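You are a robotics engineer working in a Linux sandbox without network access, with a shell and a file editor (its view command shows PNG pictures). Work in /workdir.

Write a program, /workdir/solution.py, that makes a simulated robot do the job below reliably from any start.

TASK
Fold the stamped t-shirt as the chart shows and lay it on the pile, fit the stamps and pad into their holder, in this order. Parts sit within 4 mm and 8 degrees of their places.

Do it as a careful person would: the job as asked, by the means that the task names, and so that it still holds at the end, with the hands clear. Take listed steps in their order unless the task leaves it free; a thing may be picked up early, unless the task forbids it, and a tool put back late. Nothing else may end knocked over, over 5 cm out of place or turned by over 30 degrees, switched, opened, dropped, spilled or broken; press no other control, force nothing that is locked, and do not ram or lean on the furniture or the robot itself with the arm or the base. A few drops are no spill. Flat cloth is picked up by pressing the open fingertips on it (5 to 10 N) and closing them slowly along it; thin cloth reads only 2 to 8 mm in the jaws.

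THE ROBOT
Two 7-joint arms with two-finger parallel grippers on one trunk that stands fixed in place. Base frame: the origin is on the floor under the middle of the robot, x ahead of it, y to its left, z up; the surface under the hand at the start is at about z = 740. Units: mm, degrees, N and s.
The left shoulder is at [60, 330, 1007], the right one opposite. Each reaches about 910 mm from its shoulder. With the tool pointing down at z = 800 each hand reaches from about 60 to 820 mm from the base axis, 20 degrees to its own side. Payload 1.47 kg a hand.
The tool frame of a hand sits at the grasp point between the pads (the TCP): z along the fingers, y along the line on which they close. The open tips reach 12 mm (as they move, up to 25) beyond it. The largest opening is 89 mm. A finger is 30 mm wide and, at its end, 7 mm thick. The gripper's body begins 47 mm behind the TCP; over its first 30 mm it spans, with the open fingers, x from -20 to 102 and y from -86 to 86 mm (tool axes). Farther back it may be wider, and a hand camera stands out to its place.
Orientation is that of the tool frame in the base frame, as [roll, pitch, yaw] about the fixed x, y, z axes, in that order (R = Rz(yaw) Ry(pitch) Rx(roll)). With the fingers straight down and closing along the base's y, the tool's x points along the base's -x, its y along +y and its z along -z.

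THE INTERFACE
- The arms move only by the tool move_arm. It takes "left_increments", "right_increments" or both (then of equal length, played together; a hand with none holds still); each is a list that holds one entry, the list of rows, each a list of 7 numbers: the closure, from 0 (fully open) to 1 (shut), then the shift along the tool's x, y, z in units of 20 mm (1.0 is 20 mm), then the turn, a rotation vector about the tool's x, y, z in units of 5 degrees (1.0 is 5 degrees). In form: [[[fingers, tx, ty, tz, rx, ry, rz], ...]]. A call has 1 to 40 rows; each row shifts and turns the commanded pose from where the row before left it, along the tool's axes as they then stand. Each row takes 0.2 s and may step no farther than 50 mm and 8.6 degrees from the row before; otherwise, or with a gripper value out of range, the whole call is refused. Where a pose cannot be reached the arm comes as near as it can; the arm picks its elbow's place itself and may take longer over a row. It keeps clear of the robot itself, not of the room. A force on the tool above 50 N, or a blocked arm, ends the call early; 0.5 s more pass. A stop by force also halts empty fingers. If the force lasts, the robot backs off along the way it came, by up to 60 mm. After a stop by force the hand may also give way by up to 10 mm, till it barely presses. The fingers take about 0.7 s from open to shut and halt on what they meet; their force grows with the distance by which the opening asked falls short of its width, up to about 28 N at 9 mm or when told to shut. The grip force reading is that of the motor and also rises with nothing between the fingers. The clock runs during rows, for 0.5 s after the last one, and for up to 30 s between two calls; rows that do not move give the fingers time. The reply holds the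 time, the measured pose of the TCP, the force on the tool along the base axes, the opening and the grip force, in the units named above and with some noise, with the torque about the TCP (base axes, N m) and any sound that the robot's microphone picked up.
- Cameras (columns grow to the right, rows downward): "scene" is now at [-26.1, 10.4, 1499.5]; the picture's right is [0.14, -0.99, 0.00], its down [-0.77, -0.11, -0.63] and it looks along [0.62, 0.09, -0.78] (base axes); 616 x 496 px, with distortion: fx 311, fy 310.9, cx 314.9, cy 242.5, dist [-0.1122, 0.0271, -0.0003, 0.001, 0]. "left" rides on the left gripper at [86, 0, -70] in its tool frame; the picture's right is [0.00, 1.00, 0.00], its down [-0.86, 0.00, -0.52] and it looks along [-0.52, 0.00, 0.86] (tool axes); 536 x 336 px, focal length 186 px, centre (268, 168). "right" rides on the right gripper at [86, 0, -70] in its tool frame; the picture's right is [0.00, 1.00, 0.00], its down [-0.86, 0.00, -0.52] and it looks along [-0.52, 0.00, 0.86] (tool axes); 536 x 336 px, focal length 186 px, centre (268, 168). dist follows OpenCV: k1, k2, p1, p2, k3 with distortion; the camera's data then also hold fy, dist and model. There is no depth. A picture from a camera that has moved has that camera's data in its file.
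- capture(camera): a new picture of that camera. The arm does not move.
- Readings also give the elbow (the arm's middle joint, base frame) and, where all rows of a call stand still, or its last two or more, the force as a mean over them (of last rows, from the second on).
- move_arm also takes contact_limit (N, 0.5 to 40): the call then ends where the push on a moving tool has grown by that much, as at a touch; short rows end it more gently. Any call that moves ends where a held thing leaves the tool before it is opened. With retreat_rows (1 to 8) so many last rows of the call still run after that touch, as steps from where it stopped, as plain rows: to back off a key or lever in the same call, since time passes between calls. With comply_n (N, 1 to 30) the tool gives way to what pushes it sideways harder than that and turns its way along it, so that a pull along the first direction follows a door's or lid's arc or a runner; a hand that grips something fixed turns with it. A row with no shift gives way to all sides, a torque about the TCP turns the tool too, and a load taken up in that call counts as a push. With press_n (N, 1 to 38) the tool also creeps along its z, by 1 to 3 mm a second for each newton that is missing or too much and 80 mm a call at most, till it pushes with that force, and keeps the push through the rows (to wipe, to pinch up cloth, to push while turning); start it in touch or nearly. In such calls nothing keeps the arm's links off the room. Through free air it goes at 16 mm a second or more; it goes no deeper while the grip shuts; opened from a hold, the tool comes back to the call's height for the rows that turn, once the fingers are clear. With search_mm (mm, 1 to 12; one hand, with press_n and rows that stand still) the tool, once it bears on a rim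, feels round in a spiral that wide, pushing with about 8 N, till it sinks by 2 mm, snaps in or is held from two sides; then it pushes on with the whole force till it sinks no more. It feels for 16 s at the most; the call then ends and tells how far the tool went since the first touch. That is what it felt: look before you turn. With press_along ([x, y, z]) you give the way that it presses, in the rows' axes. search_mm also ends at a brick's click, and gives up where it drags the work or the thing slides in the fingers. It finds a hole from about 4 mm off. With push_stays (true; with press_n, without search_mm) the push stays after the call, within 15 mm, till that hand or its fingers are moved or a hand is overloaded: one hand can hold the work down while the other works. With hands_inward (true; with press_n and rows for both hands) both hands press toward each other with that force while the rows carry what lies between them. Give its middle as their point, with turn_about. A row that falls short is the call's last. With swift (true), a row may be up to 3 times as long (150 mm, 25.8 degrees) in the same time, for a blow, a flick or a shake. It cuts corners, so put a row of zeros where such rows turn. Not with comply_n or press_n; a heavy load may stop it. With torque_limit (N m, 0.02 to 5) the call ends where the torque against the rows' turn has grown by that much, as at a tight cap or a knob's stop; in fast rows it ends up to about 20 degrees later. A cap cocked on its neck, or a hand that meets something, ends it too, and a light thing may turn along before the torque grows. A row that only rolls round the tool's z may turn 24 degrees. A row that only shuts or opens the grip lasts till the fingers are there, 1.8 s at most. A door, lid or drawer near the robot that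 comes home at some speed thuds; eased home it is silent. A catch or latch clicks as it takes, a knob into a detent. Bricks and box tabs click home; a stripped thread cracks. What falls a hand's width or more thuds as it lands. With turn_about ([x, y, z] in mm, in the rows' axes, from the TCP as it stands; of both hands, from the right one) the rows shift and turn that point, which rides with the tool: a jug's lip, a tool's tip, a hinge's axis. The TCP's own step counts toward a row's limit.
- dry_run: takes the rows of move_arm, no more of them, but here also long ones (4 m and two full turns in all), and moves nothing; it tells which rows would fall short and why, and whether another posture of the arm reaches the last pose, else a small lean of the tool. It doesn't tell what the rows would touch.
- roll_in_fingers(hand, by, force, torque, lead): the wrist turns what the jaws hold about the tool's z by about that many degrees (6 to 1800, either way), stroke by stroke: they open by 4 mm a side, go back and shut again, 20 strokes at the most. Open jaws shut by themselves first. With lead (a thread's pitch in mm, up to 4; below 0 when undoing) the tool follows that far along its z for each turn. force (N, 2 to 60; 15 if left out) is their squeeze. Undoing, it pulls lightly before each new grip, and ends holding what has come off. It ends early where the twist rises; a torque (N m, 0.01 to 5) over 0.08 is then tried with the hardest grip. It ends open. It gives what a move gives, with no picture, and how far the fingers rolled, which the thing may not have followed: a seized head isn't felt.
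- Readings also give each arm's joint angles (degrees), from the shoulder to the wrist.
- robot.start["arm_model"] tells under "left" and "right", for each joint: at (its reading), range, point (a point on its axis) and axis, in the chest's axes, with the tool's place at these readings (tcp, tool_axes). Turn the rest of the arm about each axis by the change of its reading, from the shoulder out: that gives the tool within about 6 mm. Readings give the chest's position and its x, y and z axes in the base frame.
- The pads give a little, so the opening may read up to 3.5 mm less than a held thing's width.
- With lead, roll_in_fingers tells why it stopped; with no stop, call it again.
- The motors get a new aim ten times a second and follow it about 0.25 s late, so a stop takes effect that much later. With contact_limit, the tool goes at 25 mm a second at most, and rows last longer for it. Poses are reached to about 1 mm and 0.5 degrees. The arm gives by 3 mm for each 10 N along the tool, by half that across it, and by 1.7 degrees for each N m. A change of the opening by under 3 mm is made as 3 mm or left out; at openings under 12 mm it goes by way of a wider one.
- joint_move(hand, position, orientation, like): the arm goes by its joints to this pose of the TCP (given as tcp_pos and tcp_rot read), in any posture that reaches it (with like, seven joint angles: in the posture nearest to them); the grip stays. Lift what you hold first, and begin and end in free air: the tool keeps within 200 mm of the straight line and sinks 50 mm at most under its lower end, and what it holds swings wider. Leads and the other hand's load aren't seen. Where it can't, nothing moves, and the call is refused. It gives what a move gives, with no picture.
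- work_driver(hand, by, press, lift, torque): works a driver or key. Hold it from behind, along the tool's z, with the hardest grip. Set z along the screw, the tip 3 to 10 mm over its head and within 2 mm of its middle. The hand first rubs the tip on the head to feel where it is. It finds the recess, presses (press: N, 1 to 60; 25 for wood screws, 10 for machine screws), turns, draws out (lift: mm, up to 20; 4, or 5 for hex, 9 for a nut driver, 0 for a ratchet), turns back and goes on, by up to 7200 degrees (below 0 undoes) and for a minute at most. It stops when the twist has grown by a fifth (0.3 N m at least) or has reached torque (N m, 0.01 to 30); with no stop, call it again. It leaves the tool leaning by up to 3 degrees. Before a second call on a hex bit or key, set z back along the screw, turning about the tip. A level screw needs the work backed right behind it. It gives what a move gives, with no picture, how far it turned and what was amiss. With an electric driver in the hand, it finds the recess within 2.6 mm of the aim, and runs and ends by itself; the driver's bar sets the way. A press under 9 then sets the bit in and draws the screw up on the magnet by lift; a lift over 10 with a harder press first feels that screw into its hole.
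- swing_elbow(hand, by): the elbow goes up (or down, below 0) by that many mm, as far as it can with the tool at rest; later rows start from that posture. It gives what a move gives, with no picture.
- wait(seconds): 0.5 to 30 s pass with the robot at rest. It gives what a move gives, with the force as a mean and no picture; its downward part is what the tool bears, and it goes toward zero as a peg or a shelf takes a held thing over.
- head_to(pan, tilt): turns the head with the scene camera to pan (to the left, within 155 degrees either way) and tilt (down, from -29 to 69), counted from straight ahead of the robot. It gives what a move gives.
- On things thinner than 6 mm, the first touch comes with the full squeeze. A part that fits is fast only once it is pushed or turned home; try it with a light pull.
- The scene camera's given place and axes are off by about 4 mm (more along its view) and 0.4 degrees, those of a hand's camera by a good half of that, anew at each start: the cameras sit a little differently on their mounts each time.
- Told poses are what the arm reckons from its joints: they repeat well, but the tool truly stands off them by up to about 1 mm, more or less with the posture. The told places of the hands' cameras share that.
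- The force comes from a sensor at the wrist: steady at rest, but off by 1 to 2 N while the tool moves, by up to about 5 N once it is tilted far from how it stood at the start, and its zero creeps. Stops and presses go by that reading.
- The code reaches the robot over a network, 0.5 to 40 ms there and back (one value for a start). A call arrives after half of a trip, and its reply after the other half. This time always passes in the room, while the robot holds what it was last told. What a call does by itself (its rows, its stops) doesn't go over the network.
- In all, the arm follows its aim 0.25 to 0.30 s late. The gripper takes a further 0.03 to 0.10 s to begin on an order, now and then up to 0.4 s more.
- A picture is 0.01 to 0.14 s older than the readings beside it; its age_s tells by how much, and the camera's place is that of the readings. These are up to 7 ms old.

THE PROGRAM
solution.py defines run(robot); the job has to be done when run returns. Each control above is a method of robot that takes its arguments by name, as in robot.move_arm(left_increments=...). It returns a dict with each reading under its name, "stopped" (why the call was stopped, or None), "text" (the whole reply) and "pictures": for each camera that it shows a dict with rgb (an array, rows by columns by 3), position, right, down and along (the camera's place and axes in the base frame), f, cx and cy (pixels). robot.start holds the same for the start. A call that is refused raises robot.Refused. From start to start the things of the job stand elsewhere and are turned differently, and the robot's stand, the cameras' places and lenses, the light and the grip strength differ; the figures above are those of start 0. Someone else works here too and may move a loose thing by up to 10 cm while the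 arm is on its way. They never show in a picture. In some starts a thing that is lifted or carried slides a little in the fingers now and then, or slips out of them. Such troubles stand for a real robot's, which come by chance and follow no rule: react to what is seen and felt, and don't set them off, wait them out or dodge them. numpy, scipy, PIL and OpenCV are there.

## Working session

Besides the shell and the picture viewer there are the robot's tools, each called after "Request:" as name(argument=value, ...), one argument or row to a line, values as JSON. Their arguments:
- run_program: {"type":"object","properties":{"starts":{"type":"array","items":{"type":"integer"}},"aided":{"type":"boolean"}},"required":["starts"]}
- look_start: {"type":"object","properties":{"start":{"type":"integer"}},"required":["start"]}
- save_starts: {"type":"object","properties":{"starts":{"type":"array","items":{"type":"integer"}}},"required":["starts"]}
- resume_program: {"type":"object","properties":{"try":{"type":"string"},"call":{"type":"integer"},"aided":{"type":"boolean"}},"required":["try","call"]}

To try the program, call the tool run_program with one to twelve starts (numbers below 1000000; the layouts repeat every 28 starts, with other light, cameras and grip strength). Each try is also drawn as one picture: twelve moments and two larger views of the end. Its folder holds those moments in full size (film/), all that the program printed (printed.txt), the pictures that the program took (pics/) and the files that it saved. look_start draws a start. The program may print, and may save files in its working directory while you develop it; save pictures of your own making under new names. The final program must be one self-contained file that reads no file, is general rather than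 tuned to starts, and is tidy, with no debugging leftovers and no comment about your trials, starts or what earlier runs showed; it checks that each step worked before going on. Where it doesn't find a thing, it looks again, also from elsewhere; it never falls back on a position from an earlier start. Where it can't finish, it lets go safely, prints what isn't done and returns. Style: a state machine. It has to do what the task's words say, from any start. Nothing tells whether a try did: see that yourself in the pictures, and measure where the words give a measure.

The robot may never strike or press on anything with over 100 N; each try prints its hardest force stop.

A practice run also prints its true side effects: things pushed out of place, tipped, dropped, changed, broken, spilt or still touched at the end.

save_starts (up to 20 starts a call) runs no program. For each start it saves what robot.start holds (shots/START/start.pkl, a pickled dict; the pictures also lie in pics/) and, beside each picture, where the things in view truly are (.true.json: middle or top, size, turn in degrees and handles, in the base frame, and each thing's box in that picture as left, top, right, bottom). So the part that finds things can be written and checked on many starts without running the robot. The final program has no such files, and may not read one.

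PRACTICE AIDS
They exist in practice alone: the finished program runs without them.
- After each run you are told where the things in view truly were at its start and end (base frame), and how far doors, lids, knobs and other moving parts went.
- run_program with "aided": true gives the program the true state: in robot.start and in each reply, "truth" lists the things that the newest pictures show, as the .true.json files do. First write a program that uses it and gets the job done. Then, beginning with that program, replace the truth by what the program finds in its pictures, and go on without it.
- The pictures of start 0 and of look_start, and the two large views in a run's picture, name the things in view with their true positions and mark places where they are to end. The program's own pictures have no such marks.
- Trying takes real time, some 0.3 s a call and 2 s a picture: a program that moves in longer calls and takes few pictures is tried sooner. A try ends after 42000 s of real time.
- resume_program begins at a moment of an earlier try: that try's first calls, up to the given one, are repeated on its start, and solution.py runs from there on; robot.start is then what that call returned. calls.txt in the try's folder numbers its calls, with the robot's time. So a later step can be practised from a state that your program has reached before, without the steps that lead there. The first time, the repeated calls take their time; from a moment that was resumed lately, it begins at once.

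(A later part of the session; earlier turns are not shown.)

```bash
cd /workdir && cat src/c_vision.py src/d_table.py src/e_cloth.py
```

```text
# ---------------------------------------------------------------- pictures

FINGER_ROW = 190
MOUNT_ERROR = {'scene': (2.5, 2.5, 5.0, 0.3, 0.3, 0.3), **dict.fromkeys(HANDS, (1.5, 1.5, 2.5, 0.17, 0.17, 0.17))}


class Grid:
    """A raster in a frame: rows run along u, columns along v."""

    def __init__(self, low, high, cell, frame=Frame(np.zeros(2))):
        self.low, self.cell, self.frame = np.asarray(low, float), cell, frame
        self.us, self.vs = (np.arange(start, end, cell) for start, end in zip(low, high))
        self.shape = (len(self.us), len(self.vs))
        self.xy = frame.at(np.stack(np.meshgrid(self.us, self.vs, indexing='ij'), axis=-1))

    @classmethod
    def around(cls, centre, half, cell):
        return cls(centre - half, centre + half, cell)

    def index(self, xy):
        return (self.frame.local(xy) - self.low) / self.cell

    def read(self, image, xy):
        return ndimage.map_coordinates(image, np.moveaxis(self.index(xy), -1, 0), order=1, output=float)

    def fill(self, outline, margin=0.0):
        mask = np.zeros(self.shape, np.uint8)
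        cv2.fillPoly(mask, [np.int32(np.round(self.index(outline)[:, ::-1]))], 1)
        return self.grown(mask > 0, margin)

    def depth(self, mask):
        """How far each cell lies inside the mask."""
        return np.minimum(cv2.distanceTransform(np.uint8(mask), cv2.DIST_L2, 5), 1e4) * self.cell

    def grown(self, mask, radius):
        return self.depth(~mask) <= radius

    def closed(self, mask, radius):
        return self.depth(self.grown(mask, radius)) > radius

    def opened(self, mask, radius):
        return self.grown(self.depth(mask) > radius, radius)

    def area(self, image):
        return float(image.sum()) * self.cell ** 2

    def blur(self, image, width):
        return cv2.GaussianBlur(np.float32(image), (0, 0), width / self.cell)


def largest(mask):
    labels, count = ndimage.label(mask)
    return labels == 1 + np.argmax(np.bincount(labels.ravel())[1:]) if count else mask


def chroma(rgb):
    logs = np.log(rgb + 4)
    return np.stack([logs[..., 0] - logs[..., 1], logs[..., 2] - logs[..., 1]], axis=-1)


class View:
    """A picture with its camera. The mount is the camera's shift and turn, in its own axes."""

    def __init__(self, camera, picture, mount, table_colour=None):
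        self.camera, self.picture, self.table_colour = camera, picture, table_colour
        axes = np.array([picture['right'], picture['down'], picture['along']], float)
        self.position = np.array(picture['position'], float) + mount[:3] @ axes
        self.axes = Rotation.from_rotvec(mount[3:], degrees=True).as_matrix().T @ axes
        self.focal = np.array([picture['f'], picture.get('fy', picture['f'])])
        self.centre = np.array([picture['cx'], picture['cy']])
        self.dist = np.array(picture.get('dist', np.zeros(5)), float)

    def distort(self, rays):
        x, y = rays[..., 0], rays[..., 1]
        k1, k2, p1, p2, k3 = self.dist
        r2 = np.minimum(x * x + y * y, 2.5)
        scale = 1 + r2 * (k1 + r2 * (k2 + r2 * k3))
        return np.stack([x * scale + 2 * p1 * x * y + p2 * (r2 + 2 * x * x),
                         y * scale + 2 * p2 * x * y + p1 * (r2 + 2 * y * y)], axis=-1)

    def project(self, points):
        local = (points - self.position) @ self.axes.T
        return self.distort(local[..., :2] / np.maximum(local[..., 2:], 1.0)) * self.focal + self.centre

    def cast(self, pixels, z):
        """Where the rays of these pixels meet the height z."""
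        rays = seen = (pixels - self.centre) / self.focal
        for _ in range(12):
            rays = rays + seen - self.distort(rays)
        ways = raised(rays, 1.0) @ self.axes
        return self.position[:2] + ways[..., :2] * (z - self.position[2]) / ways[..., 2:]

    def carry_to(self, xy, z, other_z):
        """Where points at height z seem to lie if they are taken to be at another height."""
        nadir, eye = self.position[:2], self.position[2]
        return nadir + (xy - nadir) * (eye - other_z) / (eye - z)

    def silhouette(self, item, z, height=None):
        """The outline that an item covers in a top view at height z."""
        heights = (item.foot, item.foot + (height or item.shape.height))
        points = np.vstack([self.carry_to(item.outline, level, z) for level in heights])
        return cv2.convexHull(np.float32(points))[:, 0]

    def rectify(self, grid, z):
        """The picture laid onto the height z, and which cells of it were seen."""
        rgb = np.float32(self.picture['rgb'])
        pixels = np.float32(self.project(raised(grid.xy, z)))
        last_row = FINGER_ROW if self.camera in HANDS else rgb.shape[0] - 2
        seen = (pixels > 1).all(axis=-1) & (pixels < [rgb.shape[1] - 2, last_row]).all(axis=-1)
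        return cv2.remap(rgb, pixels, None, cv2.INTER_CUBIC, borderMode=cv2.BORDER_REPLICATE).clip(0), seen

    def pixel_size(self, point):
        return length(point - self.position) / self.focal[0]


class TopView:
    """A view laid onto one height, with its cells sorted by their colour against the table's green."""

    def __init__(self, view, grid, z):
        self.view, self.grid, self.z = view, grid, z
        rgb, self.seen = view.rectify(grid, z)
        rgb = grid.blur(rgb, 0.6 * view.pixel_size(raised(grid.xy.mean(axis=(0, 1)), z)))
        self.red, self.blue = np.moveaxis(chroma(rgb) - view.table_colour[:2], -1, 0)
        self.light = rgb[..., 1] / view.table_colour[2]
        lit = self.seen & (self.light > 0.22)
        self.green = lit & (self.red < 0.13) & (self.blue > -0.13)
        yellow = lit & (self.blue < -0.15) & (self.blue < -0.72 * self.red)
        yellow &= grid.grown(grid.depth(yellow) > 5, 12)
        self.cloth = yellow | ndimage.binary_fill_holes(grid.closed(yellow, 18)) & lit & ~self.green
        self.wood = lit & (self.red > 0.33) & ~self.cloth
        self.grey = lit & (self.red > 0.15) & (self.red < 0.33) & (np.abs(self.blue - 0.04) < 0.13)

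    def print_map(self):
        """How strongly each cell of the cloth is printed, from 0 to 1."""
        inner = self.grid.depth(self.cloth) > 9
        if not inner.any():
            return np.zeros(self.grid.shape)
        bluer = self.grid.blur(self.blue, 3) - np.percentile(self.blue[inner], 65) - 0.045
        redder = np.where(bluer > -0.09, self.grid.blur(self.red, 3) - np.median(self.red[inner]) - 0.05, 0)
        return np.clip(np.maximum(bluer, redder) / 0.06, 0, 1) * inner


def table_colour(view):
    """The chroma and the brightness of the table, as this camera shows them."""
    rgb, seen = view.rectify(Grid((380, -800), (800, 400), 6.0), TABLE)
    rgb = rgb[seen & (rgb[..., 1] > 40)]
    tones = chroma(rgb)
    greenest = np.median(tones[tones[:, 0] <= np.percentile(tones[:, 0], 30)], axis=0)
    table = np.linalg.norm(tones - greenest, axis=1) < 0.12
    return np.append(np.median(tones[table], axis=0), np.median(rgb[table, 1]))


class Eyes:
    """The three cameras. They are set true against each other on things that several of them have seen."""

    def __init__(self, arms):
        self.arms = arms
        self.mounts = {camera: np.zeros(6) for camera in MOUNT_ERROR}
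        self.colours = {camera: table_colour(View(camera, picture, self.mounts[camera]))
                        for camera, picture in arms.robot.start['pictures'].items()}
        self.sightings, self.trued = [], set()

    def look(self, camera):
        picture = self.arms.robot.capture(camera=camera)['pictures'][camera]
        return View(camera, picture, self.mounts[camera], self.colours[camera])

    def renewed(self, view):
        return View(view.camera, view.picture, self.mounts[view.camera], view.table_colour)

    def look_toward(self, xy):
        """A picture from the head, turned to a place on the table."""
        pan, tilt = bearing(xy + [120, 0]), 56.0
        if length(np.subtract(self.arms.readings['head pan, tilt'], [pan, tilt])) > 4:
            self.arms.call('head_to', pan=pan, tilt=tilt)
        return self.look('scene')

    def calibrate(self, sightings, trust):
        """Takes up sightings (view, item) of one thing at rest, and gives that thing where it best fits them."""
        item = sightings[-1][1]
        self.sightings.append((item.top[2], trust, [(view, view.project(seen.top)) for view, seen in sightings]))
        spread = np.concatenate(list(MOUNT_ERROR.values()))

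        def places(errors):
            mounts = dict(zip(MOUNT_ERROR, (errors * spread).reshape(3, 6)))
            return mounts, [np.array([View(view.camera, view.picture, mounts[view.camera]).cast(pixel, z)
                                      for view, pixel in views]) for z, _, views in self.sightings]

        def misfit(errors):
            return np.concatenate([errors] + [((seen - seen.mean(axis=0)) * weight).ravel()
                                              for seen, (_, weight, _) in zip(places(errors)[1], self.sightings)])

        self.mounts, found = places(optimize.least_squares(misfit, np.zeros(18), method='lm', max_nfev=40).x)
        return replace(item, frame=Frame(found[-1].mean(axis=0), item.frame.angle))


# ---------------------------------------------------------------- finding rigid things

def search(scores, frame, span, turn, step, radius):
    """The frame nearby that scores best, found from coarse to fine. The scores are for a frame and many shifts."""
    for _ in range(4):
        steps = np.arange(-math.ceil(span / step), math.ceil(span / step) + 1) * step
        shifts = np.array(list(itertools.product(steps, steps)))
        turns = np.linspace(-turn, turn, 1 + 2 * math.ceil(turn / math.degrees(step / radius)))
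        table = np.array([scores(frame.shifted((0, 0), angle), shifts) for angle in turns])
        row, column = np.unravel_index(table.argmax(), table.shape)
        frame = Frame(frame.origin + shifts[column], frame.angle + turns[row])
        span, turn, step = step, min(turn, math.degrees(step / radius)), step / 2.9
    return frame, table.max()


def edges_of(view, item, filled, spacing):
    """The edges that a camera sees of an item, as points in its frame at the height of its top, with normals and weights.

    The wells of the holder show their rims, or else the parts that fill them.
    """
    frame, z = item.frame, item.top[2]
    prisms = [(item.shape.outline, 1, z, item.foot)]
    for part in PARTS if item.shape is HOLDER else ():
        floor = z - WELL_DEPTH
        prisms.append((part.outline + part.well, 1, floor + part.height, z) if part in filled else
                      (part.outline + part.well, -1, z, floor))
    shadows = {part: view.silhouette(Item(part, frame.shifted(part.well), z), z, part.height - WELL_DEPTH)
               for part in filled}
    edges = []
    for owner, (outline, side, top, foot) in zip((None, *PARTS), prisms):
        points, normals = edge_samples(outline, spacing)
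        rims = frame.at(points + (side < 0) * WELL_PLAY * normals)
        walls = side * ((frame.local(view.position[:2]) - points) * normals).sum(axis=1) > 0
        edges += [(*frame.local(point), *normal, weight)
                  for among, height, weight in ((slice(None), top, 1.0), (walls, foot, 0.4))
                  for point, normal in zip(view.carry_to(rims[among], height, z), normals[among])
                  if all(part is owner or gap_to(shadow, [point]) > 2 for part, shadow in shadows.items())]
    edges = np.array(edges)
    return edges[:, :2], edges[:, 2:4], edges[:, 4]


def fit(view, guess, span, turn, filled=(), least_seen=0.6):
    """Lays an item's edges onto those of the picture, near a guess. Gives the item and a score up to 1."""
    top = guess.top
    pixel = view.pixel_size(top)
    radius = np.linalg.norm(guess.shape.outline, axis=1).max()
    grid = Grid.around(top[:2], radius + span + 40, max(pixel / 2, radius / 150))
    rgb, seen = view.rectify(grid, top[2])
    red, green, blue = np.moveaxis(grid.blur(rgb, 0.5 * pixel) / view.table_colour[2], -1, 0)
    tones = np.array([(red + green + blue) / 4, 2 * (red - green), 2 * (blue - green)])
    du, dv = np.gradient(tones * pixel / grid.blur(green + 0.3, 8 * pixel), grid.cell, axis=(1, 2))
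    seen = grid.depth(seen) > 2 * pixel
    maps = [(a * b).sum(axis=0) * seen for a, b in ((du, du), (du, dv), (dv, dv))]

    def scores(frame, shifts):
        points, normals, weights = edges_of(view, replace(guess, frame=frame), filled, max(radius / 14, 3.0))
        places, (nu, nv) = frame.at(points), Frame(np.zeros(2), frame.angle).at(normals).T
        uu, uv, vv = (grid.read(image, places + shifts[:, None]) for image in maps)
        edge = np.sqrt(np.maximum(nu * nu * uu + 2 * nu * nv * uv + nv * nv * vv, 0))
        return (edge / (edge + 0.2)) @ weights / max(grid.read(seen, places) @ weights, least_seen * weights.sum())

    frame, score = search(scores, guess.frame, span, turn, max(1.6 * pixel, span / 7), radius)
    return replace(guess, frame=frame), score


def best_rectangle(grid, inside, size):
    """The frame of the rectangle that holds most of a map and has least of it round its rim."""
    reach = length(size) / 2 + 20
    stencil = Grid.around(np.zeros(2), math.ceil(reach / grid.cell) * grid.cell, grid.cell)
    best = (-np.inf, None)
    for angle in range(-90, 90, 6):
        beyond = (np.abs(Frame(np.zeros(2), angle).local(stencil.xy)) - np.divide(size, 2)).max(axis=-1)
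        kernel = np.float32((beyond < 0) - 0.7 * ((beyond >= 0) & (beyond < 20))) / (beyond < 0).sum()
        match = cv2.filter2D(np.float32(inside), -1, kernel, borderType=cv2.BORDER_CONSTANT)
        if match.max() > best[0]:
            best = (match.max(), Frame(grid.xy[np.unravel_index(match.argmax(), match.shape)], angle))
    return best


def find_holder(view, grid, filled=()):
    top = TopView(view, grid, TABLE + HOLDER.height)
    wood = ndimage.binary_fill_holes(top.wood & (top.light < 1.3)) & ~top.green
    share, frame = best_rectangle(grid, wood, (184, 128))
    if share < 0.35:
        return None
    item, score = max((fit(view, Item(HOLDER, frame.shifted((0, 0), turn)), 18, 9, filled) for turn in (0, 180)),
                      key=lambda result: result[1])
    return item if score > 0.25 else None


def find_pile(view, grid):
    """The pile, told by the print on its top and the plain cloth toward the collar."""
    top = TopView(view, grid, TABLE + PILE.height)
    printed = top.print_map()
    _, frame = best_rectangle(grid, top.cloth + 4 * printed, (PILE_LENGTH, PILE_WIDTH))
    marks, plain = grid.blur(printed, 7), grid.blur(top.cloth * (1 - printed), 7)

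    def scores(frame, shifts):
        return (grid.read(marks, frame.at(PRINT_MARKS) + shifts[:, None]).mean(axis=1)
                * grid.read(plain, frame.at(PLAIN_MARKS) + shifts[:, None]).mean(axis=1))

    frame, score = search(scores, frame, 48, 180, 12, 90)
    return Item(PILE, frame) if score > 0.25 else None


def spots_of(grid, mask, radius):
    """The middles of the blobs in a mask that are at least this thick."""
    depth, spots = grid.blur(grid.depth(mask), 4), []
    while depth.max() > radius and len(spots) < 12:
        spots.append(grid.xy[np.unravel_index(depth.argmax(), depth.shape)])
        depth[np.linalg.norm(grid.xy - spots[-1], axis=-1) < 36] = 0
    return spots


def labels_near(view, xy, foot, radius):
    """The middles of the blue labels that stamps and pad bear, the nearest first."""
    grid = Grid.around(xy, radius + 15, 1.0)
    top = TopView(view, grid, foot + 26)
    ink = top.seen & (top.light > 0.25) & (top.blue - 0.45 * np.abs(top.red - 0.4) > 0.07) & ~top.cloth
    labels = ndimage.binary_fill_holes(grid.grown(ink, 6))
    return sorted((spot for spot in spots_of(grid, labels, 6) if length(spot - xy) < radius),
                  key=lambda spot: length(spot - xy))


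def is_part(item, score):
    """Whether a fit is good enough; the pad's dark edges show less clearly than those of the stamps."""
    return score > (0.34 if item.shape is PAD else 0.39)


def identify(view, xy, shapes, foot):
    """How each shape would stand with its label at this place, with its score; the best comes first."""
    return sorted((fit(view, Item(shape, Frame(xy), foot), 6, shape.period / 2) for shape in shapes),
                  key=lambda result: -result[1])


# ---------------------------------------------------------------- the table

ROOM = Grid((100, -1400), (1150, 900), 4.0)
TABLE_WIDTH = 1400.0


@dataclass
class Table:
    """The green table, the chart on it and the bare part of the table beside it."""
    front: float
    left: float
    right: float
    chart: Frame
    chart_width: float
    spare: np.ndarray

    @property
    def outline(self):
        return np.array([[self.front, self.left], [self.front, self.right],
                         [self.front + 680, self.right], [self.front + 680, self.left]])

    def room_ahead(self, y, half):
        """How far ahead the table is free of the chart, in a lane about this y."""
        foot = self.chart.at([(0, v) for v in np.linspace(-1, 1, 40) * self.chart_width / 2])
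        return foot[np.abs(foot[:, 1] - y) < half, 0].min(initial=self.front + 560)

    def chart_gap(self, points):
        """The least distance of these points from the chart, which leans back."""
        ahead, aside = self.chart.local(points[:, :2]).T
        height = points[:, 2] - TABLE
        return np.max([CHART_SLOPE * height - ahead, np.abs(aside) - self.chart_width / 2,
                       height - CHART_HEIGHT], axis=0).min()

    def allows(self, hand, pose):
        return in_reach(hand, pose) and 8 < twist(hand, pose) < 352 and self.chart_gap(pose.at(BODY)) > 5

    def bare(self, grid):
        """The cells of a grid that lie on the table, before the chart or beside it."""
        ahead, aside = np.moveaxis(self.chart.local(grid.xy), -1, 0)
        return grid.fill(self.outline, 40) & ((ahead < 70) | (np.abs(aside) > self.chart_width / 2 + 60))


def find_table(view):
    top = TopView(view, ROOM, TABLE)
    green = largest(ROOM.opened(top.green & (top.light > 0.45) | top.cloth & (ROOM.xy[..., 0] < 750), 10))
    xs, ys = ROOM.xy[..., 0], ROOM.xy[..., 1]
    columns = green.sum(axis=0) * ROOM.cell > 150
    if columns.sum() * ROOM.cell < 600:
        return None
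    front = np.percentile(np.where(green, xs, np.inf).min(axis=0)[columns], 35)
    rows = (ROOM.us > front + 30) & (ROOM.us < front + 400)
    left = np.percentile(np.where(green, ys, -1e4).max(axis=1)[rows], 70)
    right = np.percentile(np.where(green, ys, 1e4).min(axis=1)[rows], 10)

    behind = (xs > front + 330) & (xs < front + 640) & (ys < left - 60) & (ys > right + 60)
    paper = behind & top.seen & (top.light > 1.2) & ~(top.green | top.cloth | top.wood)
    paper = largest(ROOM.opened(ROOM.closed(paper, 20), 12))
    if not paper.any():
        return None
    hull = cv2.approxPolyDP(cv2.convexHull(np.float32(ROOM.xy[paper])), 7, True)[:, 0].astype(float)
    start, end = max(zip(hull, np.roll(hull, -1, axis=0)),
                     key=lambda edge: (edge[0] - edge[1])[1] - 2 * abs((edge[0] - edge[1])[0]))
    chart = Frame((start + end) / 2, bearing(start - end) - 90)

    beside = top.seen & (ys > left + 40) & (ys < left + 460) & (xs > front - 20) & (xs < front + 500)
    even = np.abs(ROOM.blur(top.light, 4) / ROOM.blur(top.light, 14) - 1) < 0.07
    spare = beside & even & (top.red > 0.13) & (top.red < 0.4) & (top.light > 0.6)
    return Table(front, left, right, chart, length(end - start) + 60, ROOM.opened(spare, 20))


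# ---------------------------------------------------------------- seeing the shirt

@dataclass(frozen=True)
class Tip:
    """A corner of the cloth's outline. Its bulk is 0.5 on a straight edge and less the more it juts out."""
    point: np.ndarray
    way: np.ndarray
    bulk: float

    def inset(self, by):
        return self.point - by * self.way


class Cloth:
    """The shirt as the head sees it, taken to lie at one height."""

    def __init__(self, view, grid, z, allowed):
        top = TopView(view, grid, z)
        self.grid = grid
        self.mask = largest(top.cloth & allowed)
        if grid.area(self.mask) < 8000:
            raise Trouble('the shirt is not in sight')
        self.mask = grid.depth(self.mask) > max(0.8 * view.pixel_size(raised(self.middle, z)), grid.cell)
        self.soft = grid.blur(self.mask, 4)
        self.printed = grid.area(top.print_map() * self.mask)

    @property
    def points(self):
        return self.grid.xy[self.mask]

    @property
    def middle(self):
        return self.points.mean(axis=0)

    @property
    def outline(self):
        contour = max(cv2.findContours(np.uint8(self.mask), cv2.RETR_EXTERNAL, cv2.CHAIN_APPROX_NONE)[0], key=len)
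        return self.grid.xy[contour[:, 0, 1], contour[:, 0, 0]]

    def covers(self, xy):
        return self.grid.read(self.soft, xy)

    def tips(self):
        outline, points, tips = self.outline, self.points, []
        bulks = self.grid.read(self.grid.blur(self.mask, 20), outline)
        while bulks.min() < 0.42:
            point = outline[bulks.argmin()]
            body = points[np.linalg.norm(points - point, axis=1) < 50].mean(axis=0)
            tips.append(Tip(point, unit(point - body), bulks.min()))
            bulks[np.linalg.norm(outline - point, axis=1) < 45] = 1
        return tips

    def match(self, points, normals, guess, span, turn):
        """Lays edges onto the outline. Gives their frame and the share of them that was found."""
        for blur in (14, 4):
            soft = self.grid.blur(self.mask, blur)

            def scores(frame, shifts):
                inner, outer = (self.grid.read(soft, frame.at(points + side * normals) + shifts[:, None])
                                for side in (-2.5 * blur, 2.5 * blur))
                return (inner - outer).mean(axis=1)

            guess, score = search(scores, guess, span, turn, max(blur, span / 6), 150)
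            span, turn = 12, 4
        return guess, score

    def hem(self, guess=None, sides=(HEM_WIDTH / 2, -HEM_WIDTH / 2)):
        """The shirt's frame, with its origin in the middle of the hem, if the hem and both sides lie open."""
        left, right = sides
        corners = np.array([[0, left], [0, right], [220, right], [220, left]])
        points, normals = edge_samples(corners, 20)
        points, normals = points[normals[:, 0] < 0.5], normals[normals[:, 0] < 0.5]
        guesses = [guess] if guess else [
            Frame((one.point + other.point) / 2, bearing(one.point - other.point) - 90)
            for one, other in itertools.permutations(self.tips(), 2) if 260 < length(one.point - other.point) < 340]
        guesses = [frame for frame in guesses if self.covers(frame.at([(60, 0), (160, 0)])).min() > 0.5]
        frame, score = max((self.match(points, normals, frame, 24, 9) for frame in guesses),
                           key=lambda result: result[1], default=(None, 0))
        return frame if score > 0.72 else None

    def packet(self, guess):
        """The frame of a folded shirt near a guess, and its length and width."""
        frame, _ = self.match(*edge_samples(PILE.outline, 12), guess, 45, 12)
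        local = frame.local(self.outline)
        rims = [along[np.abs(across) < 75] for along, across in (local.T, local.T[::-1])]
        if any(not (rim < 0).any() or not (rim > 0).any() for rim in rims):
            raise Trouble('the folded shirt is not in sight')
        low, high = np.array([(np.median(rim[rim < 0]), np.median(rim[rim > 0])) for rim in rims]).T
        return frame.shifted((low + high) / 2), high - low

    def corner(self, frame, way, depth, among=True):
        """The point, in a frame, that lies farthest along a way while it is this deep inside the cloth."""
        local = frame.local(self.grid.xy[(self.grid.depth(self.mask) >= depth) & among])
        return local[(local @ way).argmax()] if len(local) else None

    def outside(self, outline, margin):
        """The area of cloth that sticks out beyond an outline."""
        return self.grid.area(self.mask & ~self.grid.fill(outline, margin))

    def missing(self, outline):
        """The area within an outline that the cloth leaves bare."""
        return self.grid.area(self.grid.fill(outline) & ~self.mask)
```

```bash
cd /workdir && cat src/f_scene.py src/g_carry.py
```

```text
# ---------------------------------------------------------------- where everything is

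ZONE_HALF = 275.0


class Scene:
    """Finds the things of the job and keeps track of them."""

    def __init__(self, arms, eyes):
        self.arms, self.eyes = arms, eyes
        self.table = self.lane = self.heap = self.holder = self.pile = None
        self.parts, self.fitted, self.homes = {}, set(), {}
        self.clues = {}

    # -- looking

    def overview(self, y):
        self.arms.rest(*HANDS)
        return self.eyes.look_toward(np.array([500.0, y]))

    def close_view(self, target, distance, roll=None, hand=None):
        """A picture from the nearer hand, with its wrist rolled about as given or as it is."""
        hand = hand or min(HANDS, key=lambda hand: length(target - SHOULDER[hand]))
        roll = roll or np.clip(twist(hand, self.arms.pose(hand)), 90, 270)
        for farther, turn in itertools.product((0, 60, 160), (0, -30, 30, -60, 60, -90, 90)):
            pose = looking(hand, target, distance + farther, azimuth(hand, target) + roll + turn)
            if self.table.allows(hand, pose):
                self.arms.rest(OTHER[hand])
                self.arms.travel({hand: pose})
                return self.eyes.look(hand)
        raise Trouble('a place could not be looked at')

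    def table_grid(self, cell):
        front, left = self.table.front, self.table.left
        return Grid((front - 80, left - TABLE_WIDTH), (front + 640, left + 460), cell)

    # -- the first survey

    def survey(self):
        for y in (-80, -300, 100):
            view = self.overview(y)
            self.table = find_table(view)
            if self.table:
                self.arms.clearance = self.table.chart_gap
                self.arms.resting[RIGHT][1] = max(self.table.left - TABLE_WIDTH + 165, -730)
                view = self.overview(y)
                self.table = find_table(view) or self.table
                self.holder = find_holder(view, self.table_grid(4.0))
            if self.holder:
                break
        else:
            raise Trouble('the table with the chart and the holder was not found')
        self.survey_pile(view)
        self.holder = self.true_camera(self.holder, view)
        self.lane = min(self.table.left - ZONE_HALF + 10, max(-60.0, self.pile.outline[:, 1].max() + ZONE_HALF + 10))
        self.heap = self.shirt(self.eyes.renewed(view), TABLE + 10).outline[::4]
        self.find_parts(self.eyes.renewed(view))

    def survey_pile(self, overview):
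        from_head = rough = find_pile(overview, self.table_grid(4.0))
        for y in (self.table.left - 1080, self.table.left - 880):
            spot = np.array([self.table.front + 230, y])
            rough = rough or find_pile(self.close_view(raised(spot, TABLE), 430, 180), Grid.around(spot, 330, 3.0))
        if not rough:
            raise Trouble('the pile was not found')
        sightings = [(overview, from_head)] if from_head else []
        for roll in (90, 270):
            view = self.close_view(rough.top, 330, roll, RIGHT)
            rough = find_pile(view, Grid.around(rough.frame.origin, 200, 2.0))
            if not rough:
                raise Trouble('the pile was lost from sight')
            sightings.append((view, rough))
        agreeing = [(view, seen) for view, seen in sightings if length(seen.top - rough.top) < 30]
        self.pile = self.eyes.calibrate(agreeing, 0.5)

    def true_camera(self, item, overview=None, hand=None):
        """Looks at a thing from two opposite sides, which shows how the hand's camera sits on its mount."""
        sightings = [(overview, item)] if overview else []
        for roll in (270, 90):
            view = self.close_view(item.top, 245 if item.shape is HOLDER else 175, roll, hand)
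            item, score = fit(view, item, 22, 4)
            if score < 0.3:
                raise Trouble(f'the {item.shape.name} was lost from sight')
            sightings.append((view, item))
        self.eyes.trued.add(view.camera)
        return self.eyes.calibrate(sightings, 1.5)

    # -- finding what is missing

    def lose(self, shape, xy):
        """Notes that the holder or a part is not where it should be, and where to look for it first."""
        self.clues[shape] = xy
        self.parts.pop(shape, None)
        self.fitted.discard(shape)

    def find_lost(self):
        if HOLDER in self.clues:
            self.find_holder()
        if len(self.parts) < len(PARTS):
            self.find_parts()

    def find_holder(self):
        clue = self.clues[HOLDER]
        rough = (find_holder(self.close_view(raised(clue, TABLE), 380), Grid.around(clue, 250, 3.0), self.fitted)
                 or find_holder(self.overview(clue[1]), self.table_grid(4.0), self.fitted))
        if not rough:
            raise Trouble('the holder was not found')
        self.clues[HOLDER] = rough.frame.origin
        self.sight_holder(rough)
        del self.clues[HOLDER]

    def small_things(self, overview):
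        """Where something small stands on the table, on the holder's side of the pile."""
        grid = self.table_grid(3.0)
        top = TopView(overview, grid, TABLE + 14)
        ahead, aside = np.moveaxis(self.table.chart.local(grid.xy), -1, 0)
        inside = (grid.depth(grid.fill(self.table.outline)) > 12) & (grid.xy[..., 1] > self.home(self.pile).top[1] + 150)
        inside &= (ahead < -20) | (np.abs(aside) > self.table.chart_width / 2 + 30)
        things = inside & top.seen & ~top.green & ~grid.grown(top.cloth & ~top.wood, 6)
        things &= ~grid.fill(overview.silhouette(self.holder, top.z), 10)
        things &= ~grid.grown(grid.depth(things) > 42, 55)
        return sorted(spots_of(grid, things, 8), key=lambda spot: length(spot - self.holder.frame.origin))

    def labels_about(self, xy):
        return labels_near(self.close_view(raised(xy, TABLE + 26), 280), xy, TABLE, 200)

    def likely_spots(self, overview):
        """Places to look for parts: near where they were lost, where the head sees something, then everywhere."""
        for shape in [shape for shape in PARTS if shape in self.clues]:
            yield from self.labels_about(self.clues.pop(shape))
        yield from self.small_things(overview or self.overview(self.holder.top[1]))
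        yield from self.labels_about(self.holder.frame.origin)
        for y, ahead in itertools.product((150, 420, 690, -150), (90, 260, 420)):
            with contextlib.suppress(Trouble):
                yield from self.labels_about(np.array([self.table.front + ahead, self.table.left - y]))

    def find_parts(self, overview=None):
        for spot in self.likely_spots(overview):
            if self.unknown(spot):
                view = self.close_view(raised(spot, TABLE + 26), 170)
                for label in labels_near(view, spot, TABLE, 45)[:1]:
                    item = self.unknown(label) and self.name_part(view, label)
                    from_head, score = fit(overview, item, 8, 0) if item and overview else (None, 0)
                    if score > 0.3:
                        self.eyes.calibrate([(overview, from_head), (view, item)], 0.6)
            if len(self.parts) == len(PARTS):
                break

    def unknown(self, xy):
        return all(length(xy - item.frame.origin) > 22 for item in self.parts.values())

    def name_part(self, view, label):
        """Tells which part bears a label and notes it; None if it is no part."""
        on_holder, foot = view.carry_to(label, TABLE + 26, self.holder.top[2] + 22), TABLE
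        if gap_to(self.holder.outline, [on_holder]) < 0:
            label, foot = on_holder, self.holder.top[2] - 4
        fits = identify(view, label, [shape for shape in PARTS if shape not in self.fitted], foot)
        item, score = max(fits, key=lambda result: result[1] + 0.02 * (result[0].shape not in self.parts))
        return self.update(item) if is_part(item, score) else None

    # -- keeping track

    def sight_holder(self, guess):
        view = self.close_view(guess.top, 245)
        holder, score = fit(view, guess, 18, 6, self.fitted)
        if score < 0.3:
            self.lose(HOLDER, guess.frame.origin)
            raise Trouble('the holder is not where it was')
        self.update(holder)
        return view

    def check_wells(self):
        """Finds the holder anew and checks that the fitted parts are still in their wells."""
        view = self.sight_holder(self.holder)
        labels = labels_near(view, self.holder.frame.origin, self.holder.top[2] - WELL_DEPTH, 110)
        for shape in list(self.fitted):
            place = self.well(shape).frame.origin
            if all(length(label - place) > 9 for label in labels):
                self.lose(shape, place)
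                raise Trouble(f'the {shape.name} is not in its well')

    def sight_pile(self, covered):
        """Finds the pile near its last place: by its print, or by its outline once the shirt lies on it."""
        view = self.close_view(self.pile.top, 340, hand=RIGHT)
        grid = Grid.around(self.pile.frame.origin, 200, 2.0)
        if covered:
            cloth = Cloth(view, grid, TABLE + PILE.height, grid.fill(self.pile.outline, 70))
            self.pile = replace(self.pile, frame=cloth.packet(self.pile.frame)[0])
        elif seen := find_pile(view, grid):
            self.pile = seen
        else:
            self.survey_pile(self.overview(self.pile.top[1]))
        return self.pile

    def home(self, item):
        """Where the holder or the pile stood before the robot moved it."""
        return self.homes.get(item.shape, item)

    def well(self, shape):
        """A part as it sits in its well."""
        return Item(shape, self.holder.frame.shifted(shape.well), self.holder.top[2] - WELL_DEPTH)

    def update(self, item):
        if item.shape is HOLDER:
            self.holder = item
            self.parts.update({shape: self.well(shape) for shape in self.fitted})
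        else:
            self.parts = {shape: other for shape, other in self.parts.items()
                          if shape in self.fitted or length(other.frame.origin - item.frame.origin) > 22}
            self.parts[item.shape] = item
        return item

    def obstacles(self, item):
        """The outlines of the rigid things that the fingers must miss when they hold this one."""
        others = [other.outline for other in self.parts.values() if other.shape is not item.shape]
        return others + ([self.holder.outline] if item.shape is not HOLDER and item.foot == TABLE else [])

    def in_zone(self, xy):
        return (xy[..., 1] < self.lane + ZONE_HALF) & (xy[..., 0] < self.table.front + 500)

    def shirt(self, view, z, grid=None):
        """The shirt on the table, apart from the pile."""
        grid = grid or self.table_grid(2.5)
        pile = grid.fill(view.silhouette(self.pile, z), 16)
        return Cloth(view, grid, z, self.table.bare(grid) & ~pile)


# ---------------------------------------------------------------- carrying rigid things

GRIP_HEIGHT = 11.0
CARRY_HEIGHT = 52.0
NUDGES = [radius * heading(angle) for radius, first in ((1.6, 0), (2.6, 45), (3.6, 0)) for angle in range(first, 360, 90)]
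FINGER_FOOT = np.array([(x, y) for x in (-15, 0, 15) for y in (0, 11)])


@dataclass(frozen=True)
class Hold:
    """How a hand holds a thing: the closing line in the thing's frame, and the lean about that line."""
    hand: str
    closing: float
    width: float
    middle: tuple
    lean: float

    def pose(self, item, opening=None):
        yaw = item.frame.angle + self.closing - 90
        height = item.foot + GRIP_HEIGHT + 15 * abs(math.sin(math.radians(self.lean)))
        tips = Pose(raised(item.frame.at(self.middle), height), yaw, self.lean * heading(yaw), opening)
        return replace(tips, point=tips.at((0, 0, tips_short(self.width))))

    def fingers(self, item):
        frame = item.frame.shifted(self.middle, self.closing - 90)
        return frame.at(np.vstack([(FINGER_FOOT + [0, self.width / 2]) * [1, side] for side in (1, -1)]))


class Carrier:
    """Picks up stamps, pad and holder and sets them down."""

    def __init__(self, arms, eyes, scene):
        self.arms, self.eyes, self.scene = arms, eyes, scene

    def cost(self, hold, item):
        pose = hold.pose(item)
        if not self.scene.table.allows(hold.hand, pose):
            return math.inf
        fingers = hold.fingers(item)
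        gap = min((gap_to(outline, fingers) for outline in self.scene.obstacles(item)), default=20)
        if gap < 0.5:
            return math.inf
        gap = gap if self.scene.heap is None else min(gap, gap_to(self.scene.heap, fingers))
        cramped = max(240 - length(pose.point[:2] - SHOULDER[hold.hand][:2]), 0)
        return 2 * max(12 - gap, 0) + 0.4 * abs(hold.lean) + 0.1 * cramped

    def plan(self, item, goal, period):
        """The best hold for bringing a thing to a goal that may be turned by steps of a period, or None."""
        goals = [replace(goal, frame=goal.frame.shifted((0, 0), turn)) for turn in range(0, 360, period)]
        best = (math.inf, None)
        for lean, hand, (closing, width, middle), flip in itertools.product(
                (0, -8, 8, -16, 16, -24), HANDS, item.shape.grips, (0, 180)):
            hold = Hold(hand, closing + flip, width, middle, lean)
            cost = self.cost(hold, item) if 0.8 * abs(lean) < best[0] else math.inf
            for turned in goals if cost < best[0] else ():
                roll = abs(twist(hand, hold.pose(item)) - twist(hand, hold.pose(turned)))
                total = cost + self.cost(hold, turned) + 0.01 * roll
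                if total < best[0]:
                    best = (total, (hold, turned))
        return best[1]

    def free_places(self, item, barred):
        """Free places for a thing, on the green table before the one beside it, and the nearest first."""
        scene = self.scene
        green = ROOM.depth(ROOM.fill(scene.table.outline)) > 8
        free = (green & scene.table.bare(ROOM) | scene.table.spare) & ~barred
        taken = scene.obstacles(replace(item, foot=TABLE)) + [scene.pile.outline]
        taken += [] if scene.heap is None else [scene.heap]
        for outline in taken + ([] if item.shape is HOLDER else [scene.home(scene.holder).outline]):
            free &= ~ROOM.fill(outline, 28)
        depth, spots = ROOM.depth(free), ROOM.xy[::4, ::4].reshape(-1, 2)
        places = []
        for angle in (0, 90) if item.shape is HOLDER else (item.frame.angle,):
            rim = Frame(np.zeros(2), angle).at(np.vstack([edge_samples(item.shape.outline, 20)[0], item.shape.outline]))
            places += [Item(item.shape, Frame(spot, angle))
                       for spot in spots[ROOM.read(depth, spots[:, None] + rim).min(axis=1) > 4]]
        return sorted(places, key=lambda place: length(place.top - item.top) + 400 * (place.top[1] > scene.table.left))

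    def set_aside(self, item, barred):
        """Carries a thing to a free place from which one hand can bring it to where it belongs."""
        home = self.scene.home(self.scene.holder).frame.shifted(item.shape.well or (0, 0)).origin

        def linked(one, other):
            return any(max(length(xy - SHOULDER[hand][:2]) for xy in (one, other)) < 770 for hand in HANDS)

        places = [place for place in self.free_places(item, barred) if linked(place.frame.origin, item.frame.origin)]
        handy = [place for place in places if linked(place.frame.origin, home)]
        for place in (handy or places)[::3][:30]:
            plan = self.plan(item, place, 180 if item.shape is HOLDER else 90)
            if plan:
                return self.carry(item, *plan)
        raise Trouble(f'there is no free place for the {item.shape.name}')

    def bring(self, item, goal):
        """Carries a thing to its goal, or else to a place from which it can be brought there."""
        plan = self.plan(item, goal, item.shape.period)
        if plan:
            self.carry(item, *plan)
        else:
            self.set_aside(item, np.linalg.norm(ROOM.xy - item.frame.origin, axis=-1) < 120)

    @staticmethod
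    def hover(hold, item, opening=None):
        """The pose from which the hand's camera sees a thing or a well, always from the same angle."""
        pose = hold.pose(item, opening)
        return replace(pose, point=pose.at((-40, 0, -150) if item.shape is HOLDER else (-45, 0, -60)))

    def sight(self, hand, item):
        """Finds a thing in the hand's picture, about where it was."""
        view, scene = self.eyes.look(hand), self.scene
        if item.shape is HOLDER:
            seen, score = fit(view, item, 14, 5)
            if score > 0.3:
                return scene.update(seen)
        for label in labels_near(view, item.frame.origin, item.foot, 20)[:1] if item.shape is not HOLDER else ():
            seen, score = identify(view, label, [shape for shape in PARTS if shape not in scene.fitted], item.foot)[0]
            if is_part(seen, score) and scene.update(seen).shape is item.shape:
                turn = wrap(seen.frame.angle - item.frame.angle, item.shape.period) * (item.shape is not ROUND)
                return scene.update(replace(seen, frame=Frame(seen.frame.origin, item.frame.angle + turn)))
        scene.lose(item.shape, item.frame.origin)
        raise Trouble(f'the {item.shape.name} is not where it was')

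    def approach(self, hold, item, opening):
        arms, hand = self.arms, hold.hand
        arms.rest(OTHER[hand])
        if hand not in self.eyes.trued and item.foot == TABLE:
            with contextlib.suppress(Trouble):
                self.scene.true_camera(item, hand=hand)
        arms.travel({hand: self.hover(hold, item, opening)})
        seen = self.sight(hand, item)
        if not seen.frame.near(item.frame, 15, 15):
            raise Trouble(f'the {item.shape.name} has been moved')
        return seen

    def check_grip(self, hold, item):
        if not -4.5 < self.arms.opening(hold.hand) - hold.width < 2.5:
            raise Trouble(f'the {item.shape.name} is not squarely in the fingers')

    def carry(self, item, hold, goal):
        arms, scene, hand = self.arms, self.scene, hold.hand
        opening = min(hold.width + (13 if item.shape is HOLDER else 18), FULL_OPENING)
        item = self.approach(hold, item, opening)
        if item.shape is HOLDER:
            scene.homes.setdefault(HOLDER, item)
        try:
            pose = hold.pose(item, opening)
            arms.move({hand: [pose.lifted(45), pose.lifted(22), pose.lifted(22)]})
            arms.move({hand: [pose]}, contact_limit=8)
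            arms.grip(hand, 0)
            self.check_grip(hold, item)
            arms.move({hand: [pose.lifted(TABLE + CARRY_HEIGHT - item.foot, opening=0)]}, step=20)
            above = hold.pose(replace(goal, foot=TABLE + CARRY_HEIGHT))
            above = self.hover(hold, goal) if goal.foot > TABLE else above
            arms.move({hand: arms.way_to(hand, above, TABLE)[1:]}, step=36, curved=True)
            self.check_grip(hold, item)
            down = self.insert(hold, goal) if goal.foot > TABLE else self.lower(hand, hold.pose(goal), 20) < 2.5
            arms.grip(hand, min(hold.width + 8, FULL_OPENING))
            arms.lift_off(hand, 35)
        except Trouble:
            scene.lose(item.shape, arms.pose(hand).point[:2])
            raise
        if goal.foot > TABLE and down:
            scene.fitted.add(item.shape)
            scene.update(scene.well(item.shape))
        else:
            arms.move({hand: [self.hover(hold, goal, FULL_OPENING)]})
            self.sight(hand, goal if goal.foot == TABLE else replace(goal, foot=goal.foot + WELL_DEPTH / 2))

    def lower(self, hand, pose, start):
        """Lowers the held thing from a height until it stands. Tells by how much the hand stayed above the pose."""
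        self.arms.move({hand: [pose.lifted(start)] * 2}, step=20)
        self.arms.follow({hand: [pose.lifted(-5)]}, step=4, contact_limit=3.5)
        if self.arms.opening(hand) < 15:
            raise Trouble('the held thing slipped out')
        return self.arms.pose(hand).point[2] - pose.point[2]

    def insert(self, hold, goal):
        """Lowers the held part into its well, feeling round for it if need be. Tells whether it surely went down."""
        scene, hand = self.scene, hold.hand
        holder, score = fit(self.eyes.look(hand), scene.holder, 4, 2, scene.fitted, 0.2)
        if score > 0.3:
            turn = goal.frame.angle - scene.holder.frame.angle
            goal = replace(goal, frame=scene.update(holder).frame.shifted(goal.shape.well, turn))
        pose = hold.pose(goal)
        self.arms.move({hand: [pose.lifted(45)]}, step=25)
        first = self.lower(hand, pose, WELL_DEPTH + 16)
        if first < 2.5:
            return True
        for nudge in NUDGES:
            self.arms.move({hand: [self.arms.pose(hand).lifted(2.5)]})
            short = self.lower(hand, pose.moved(pose.axes[:, :2] @ nudge * [1, 1, 0]), first + 2.5)
            if short < max(first - 6, 2.5):
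                return short < 2.5
        self.lower(hand, pose, first + 2.5)
        return False

    def feel_seat(self, item):
        """Touches a part that lies on the holder, to learn how high it stands. Tells whether it is in its well."""
        arms, well = self.arms, self.scene.well(item.shape)
        hand = min(HANDS, key=lambda hand: length(item.top - SHOULDER[hand]))
        arms.rest(OTHER[hand])
        arms.travel({hand: Pose(item.top + [0, 0, 18], azimuth(hand, item.top) + 180, opening=0)})
        touched = arms.touch_down(hand, 32, 3)
        foot = arms.pose(hand).point[2] - item.shape.height
        arms.move({hand: [arms.pose(hand).lifted(30), arms.pose(hand).lifted(40, opening=FULL_OPENING)]}, step=15)
        if not touched:
            self.scene.lose(item.shape, item.frame.origin)
            raise Trouble(f'the {item.shape.name} is not where it was')
        self.scene.update(replace(item, foot=foot))
        return foot < well.foot + 2.5 and length(item.frame.origin - well.frame.origin) < 6
```

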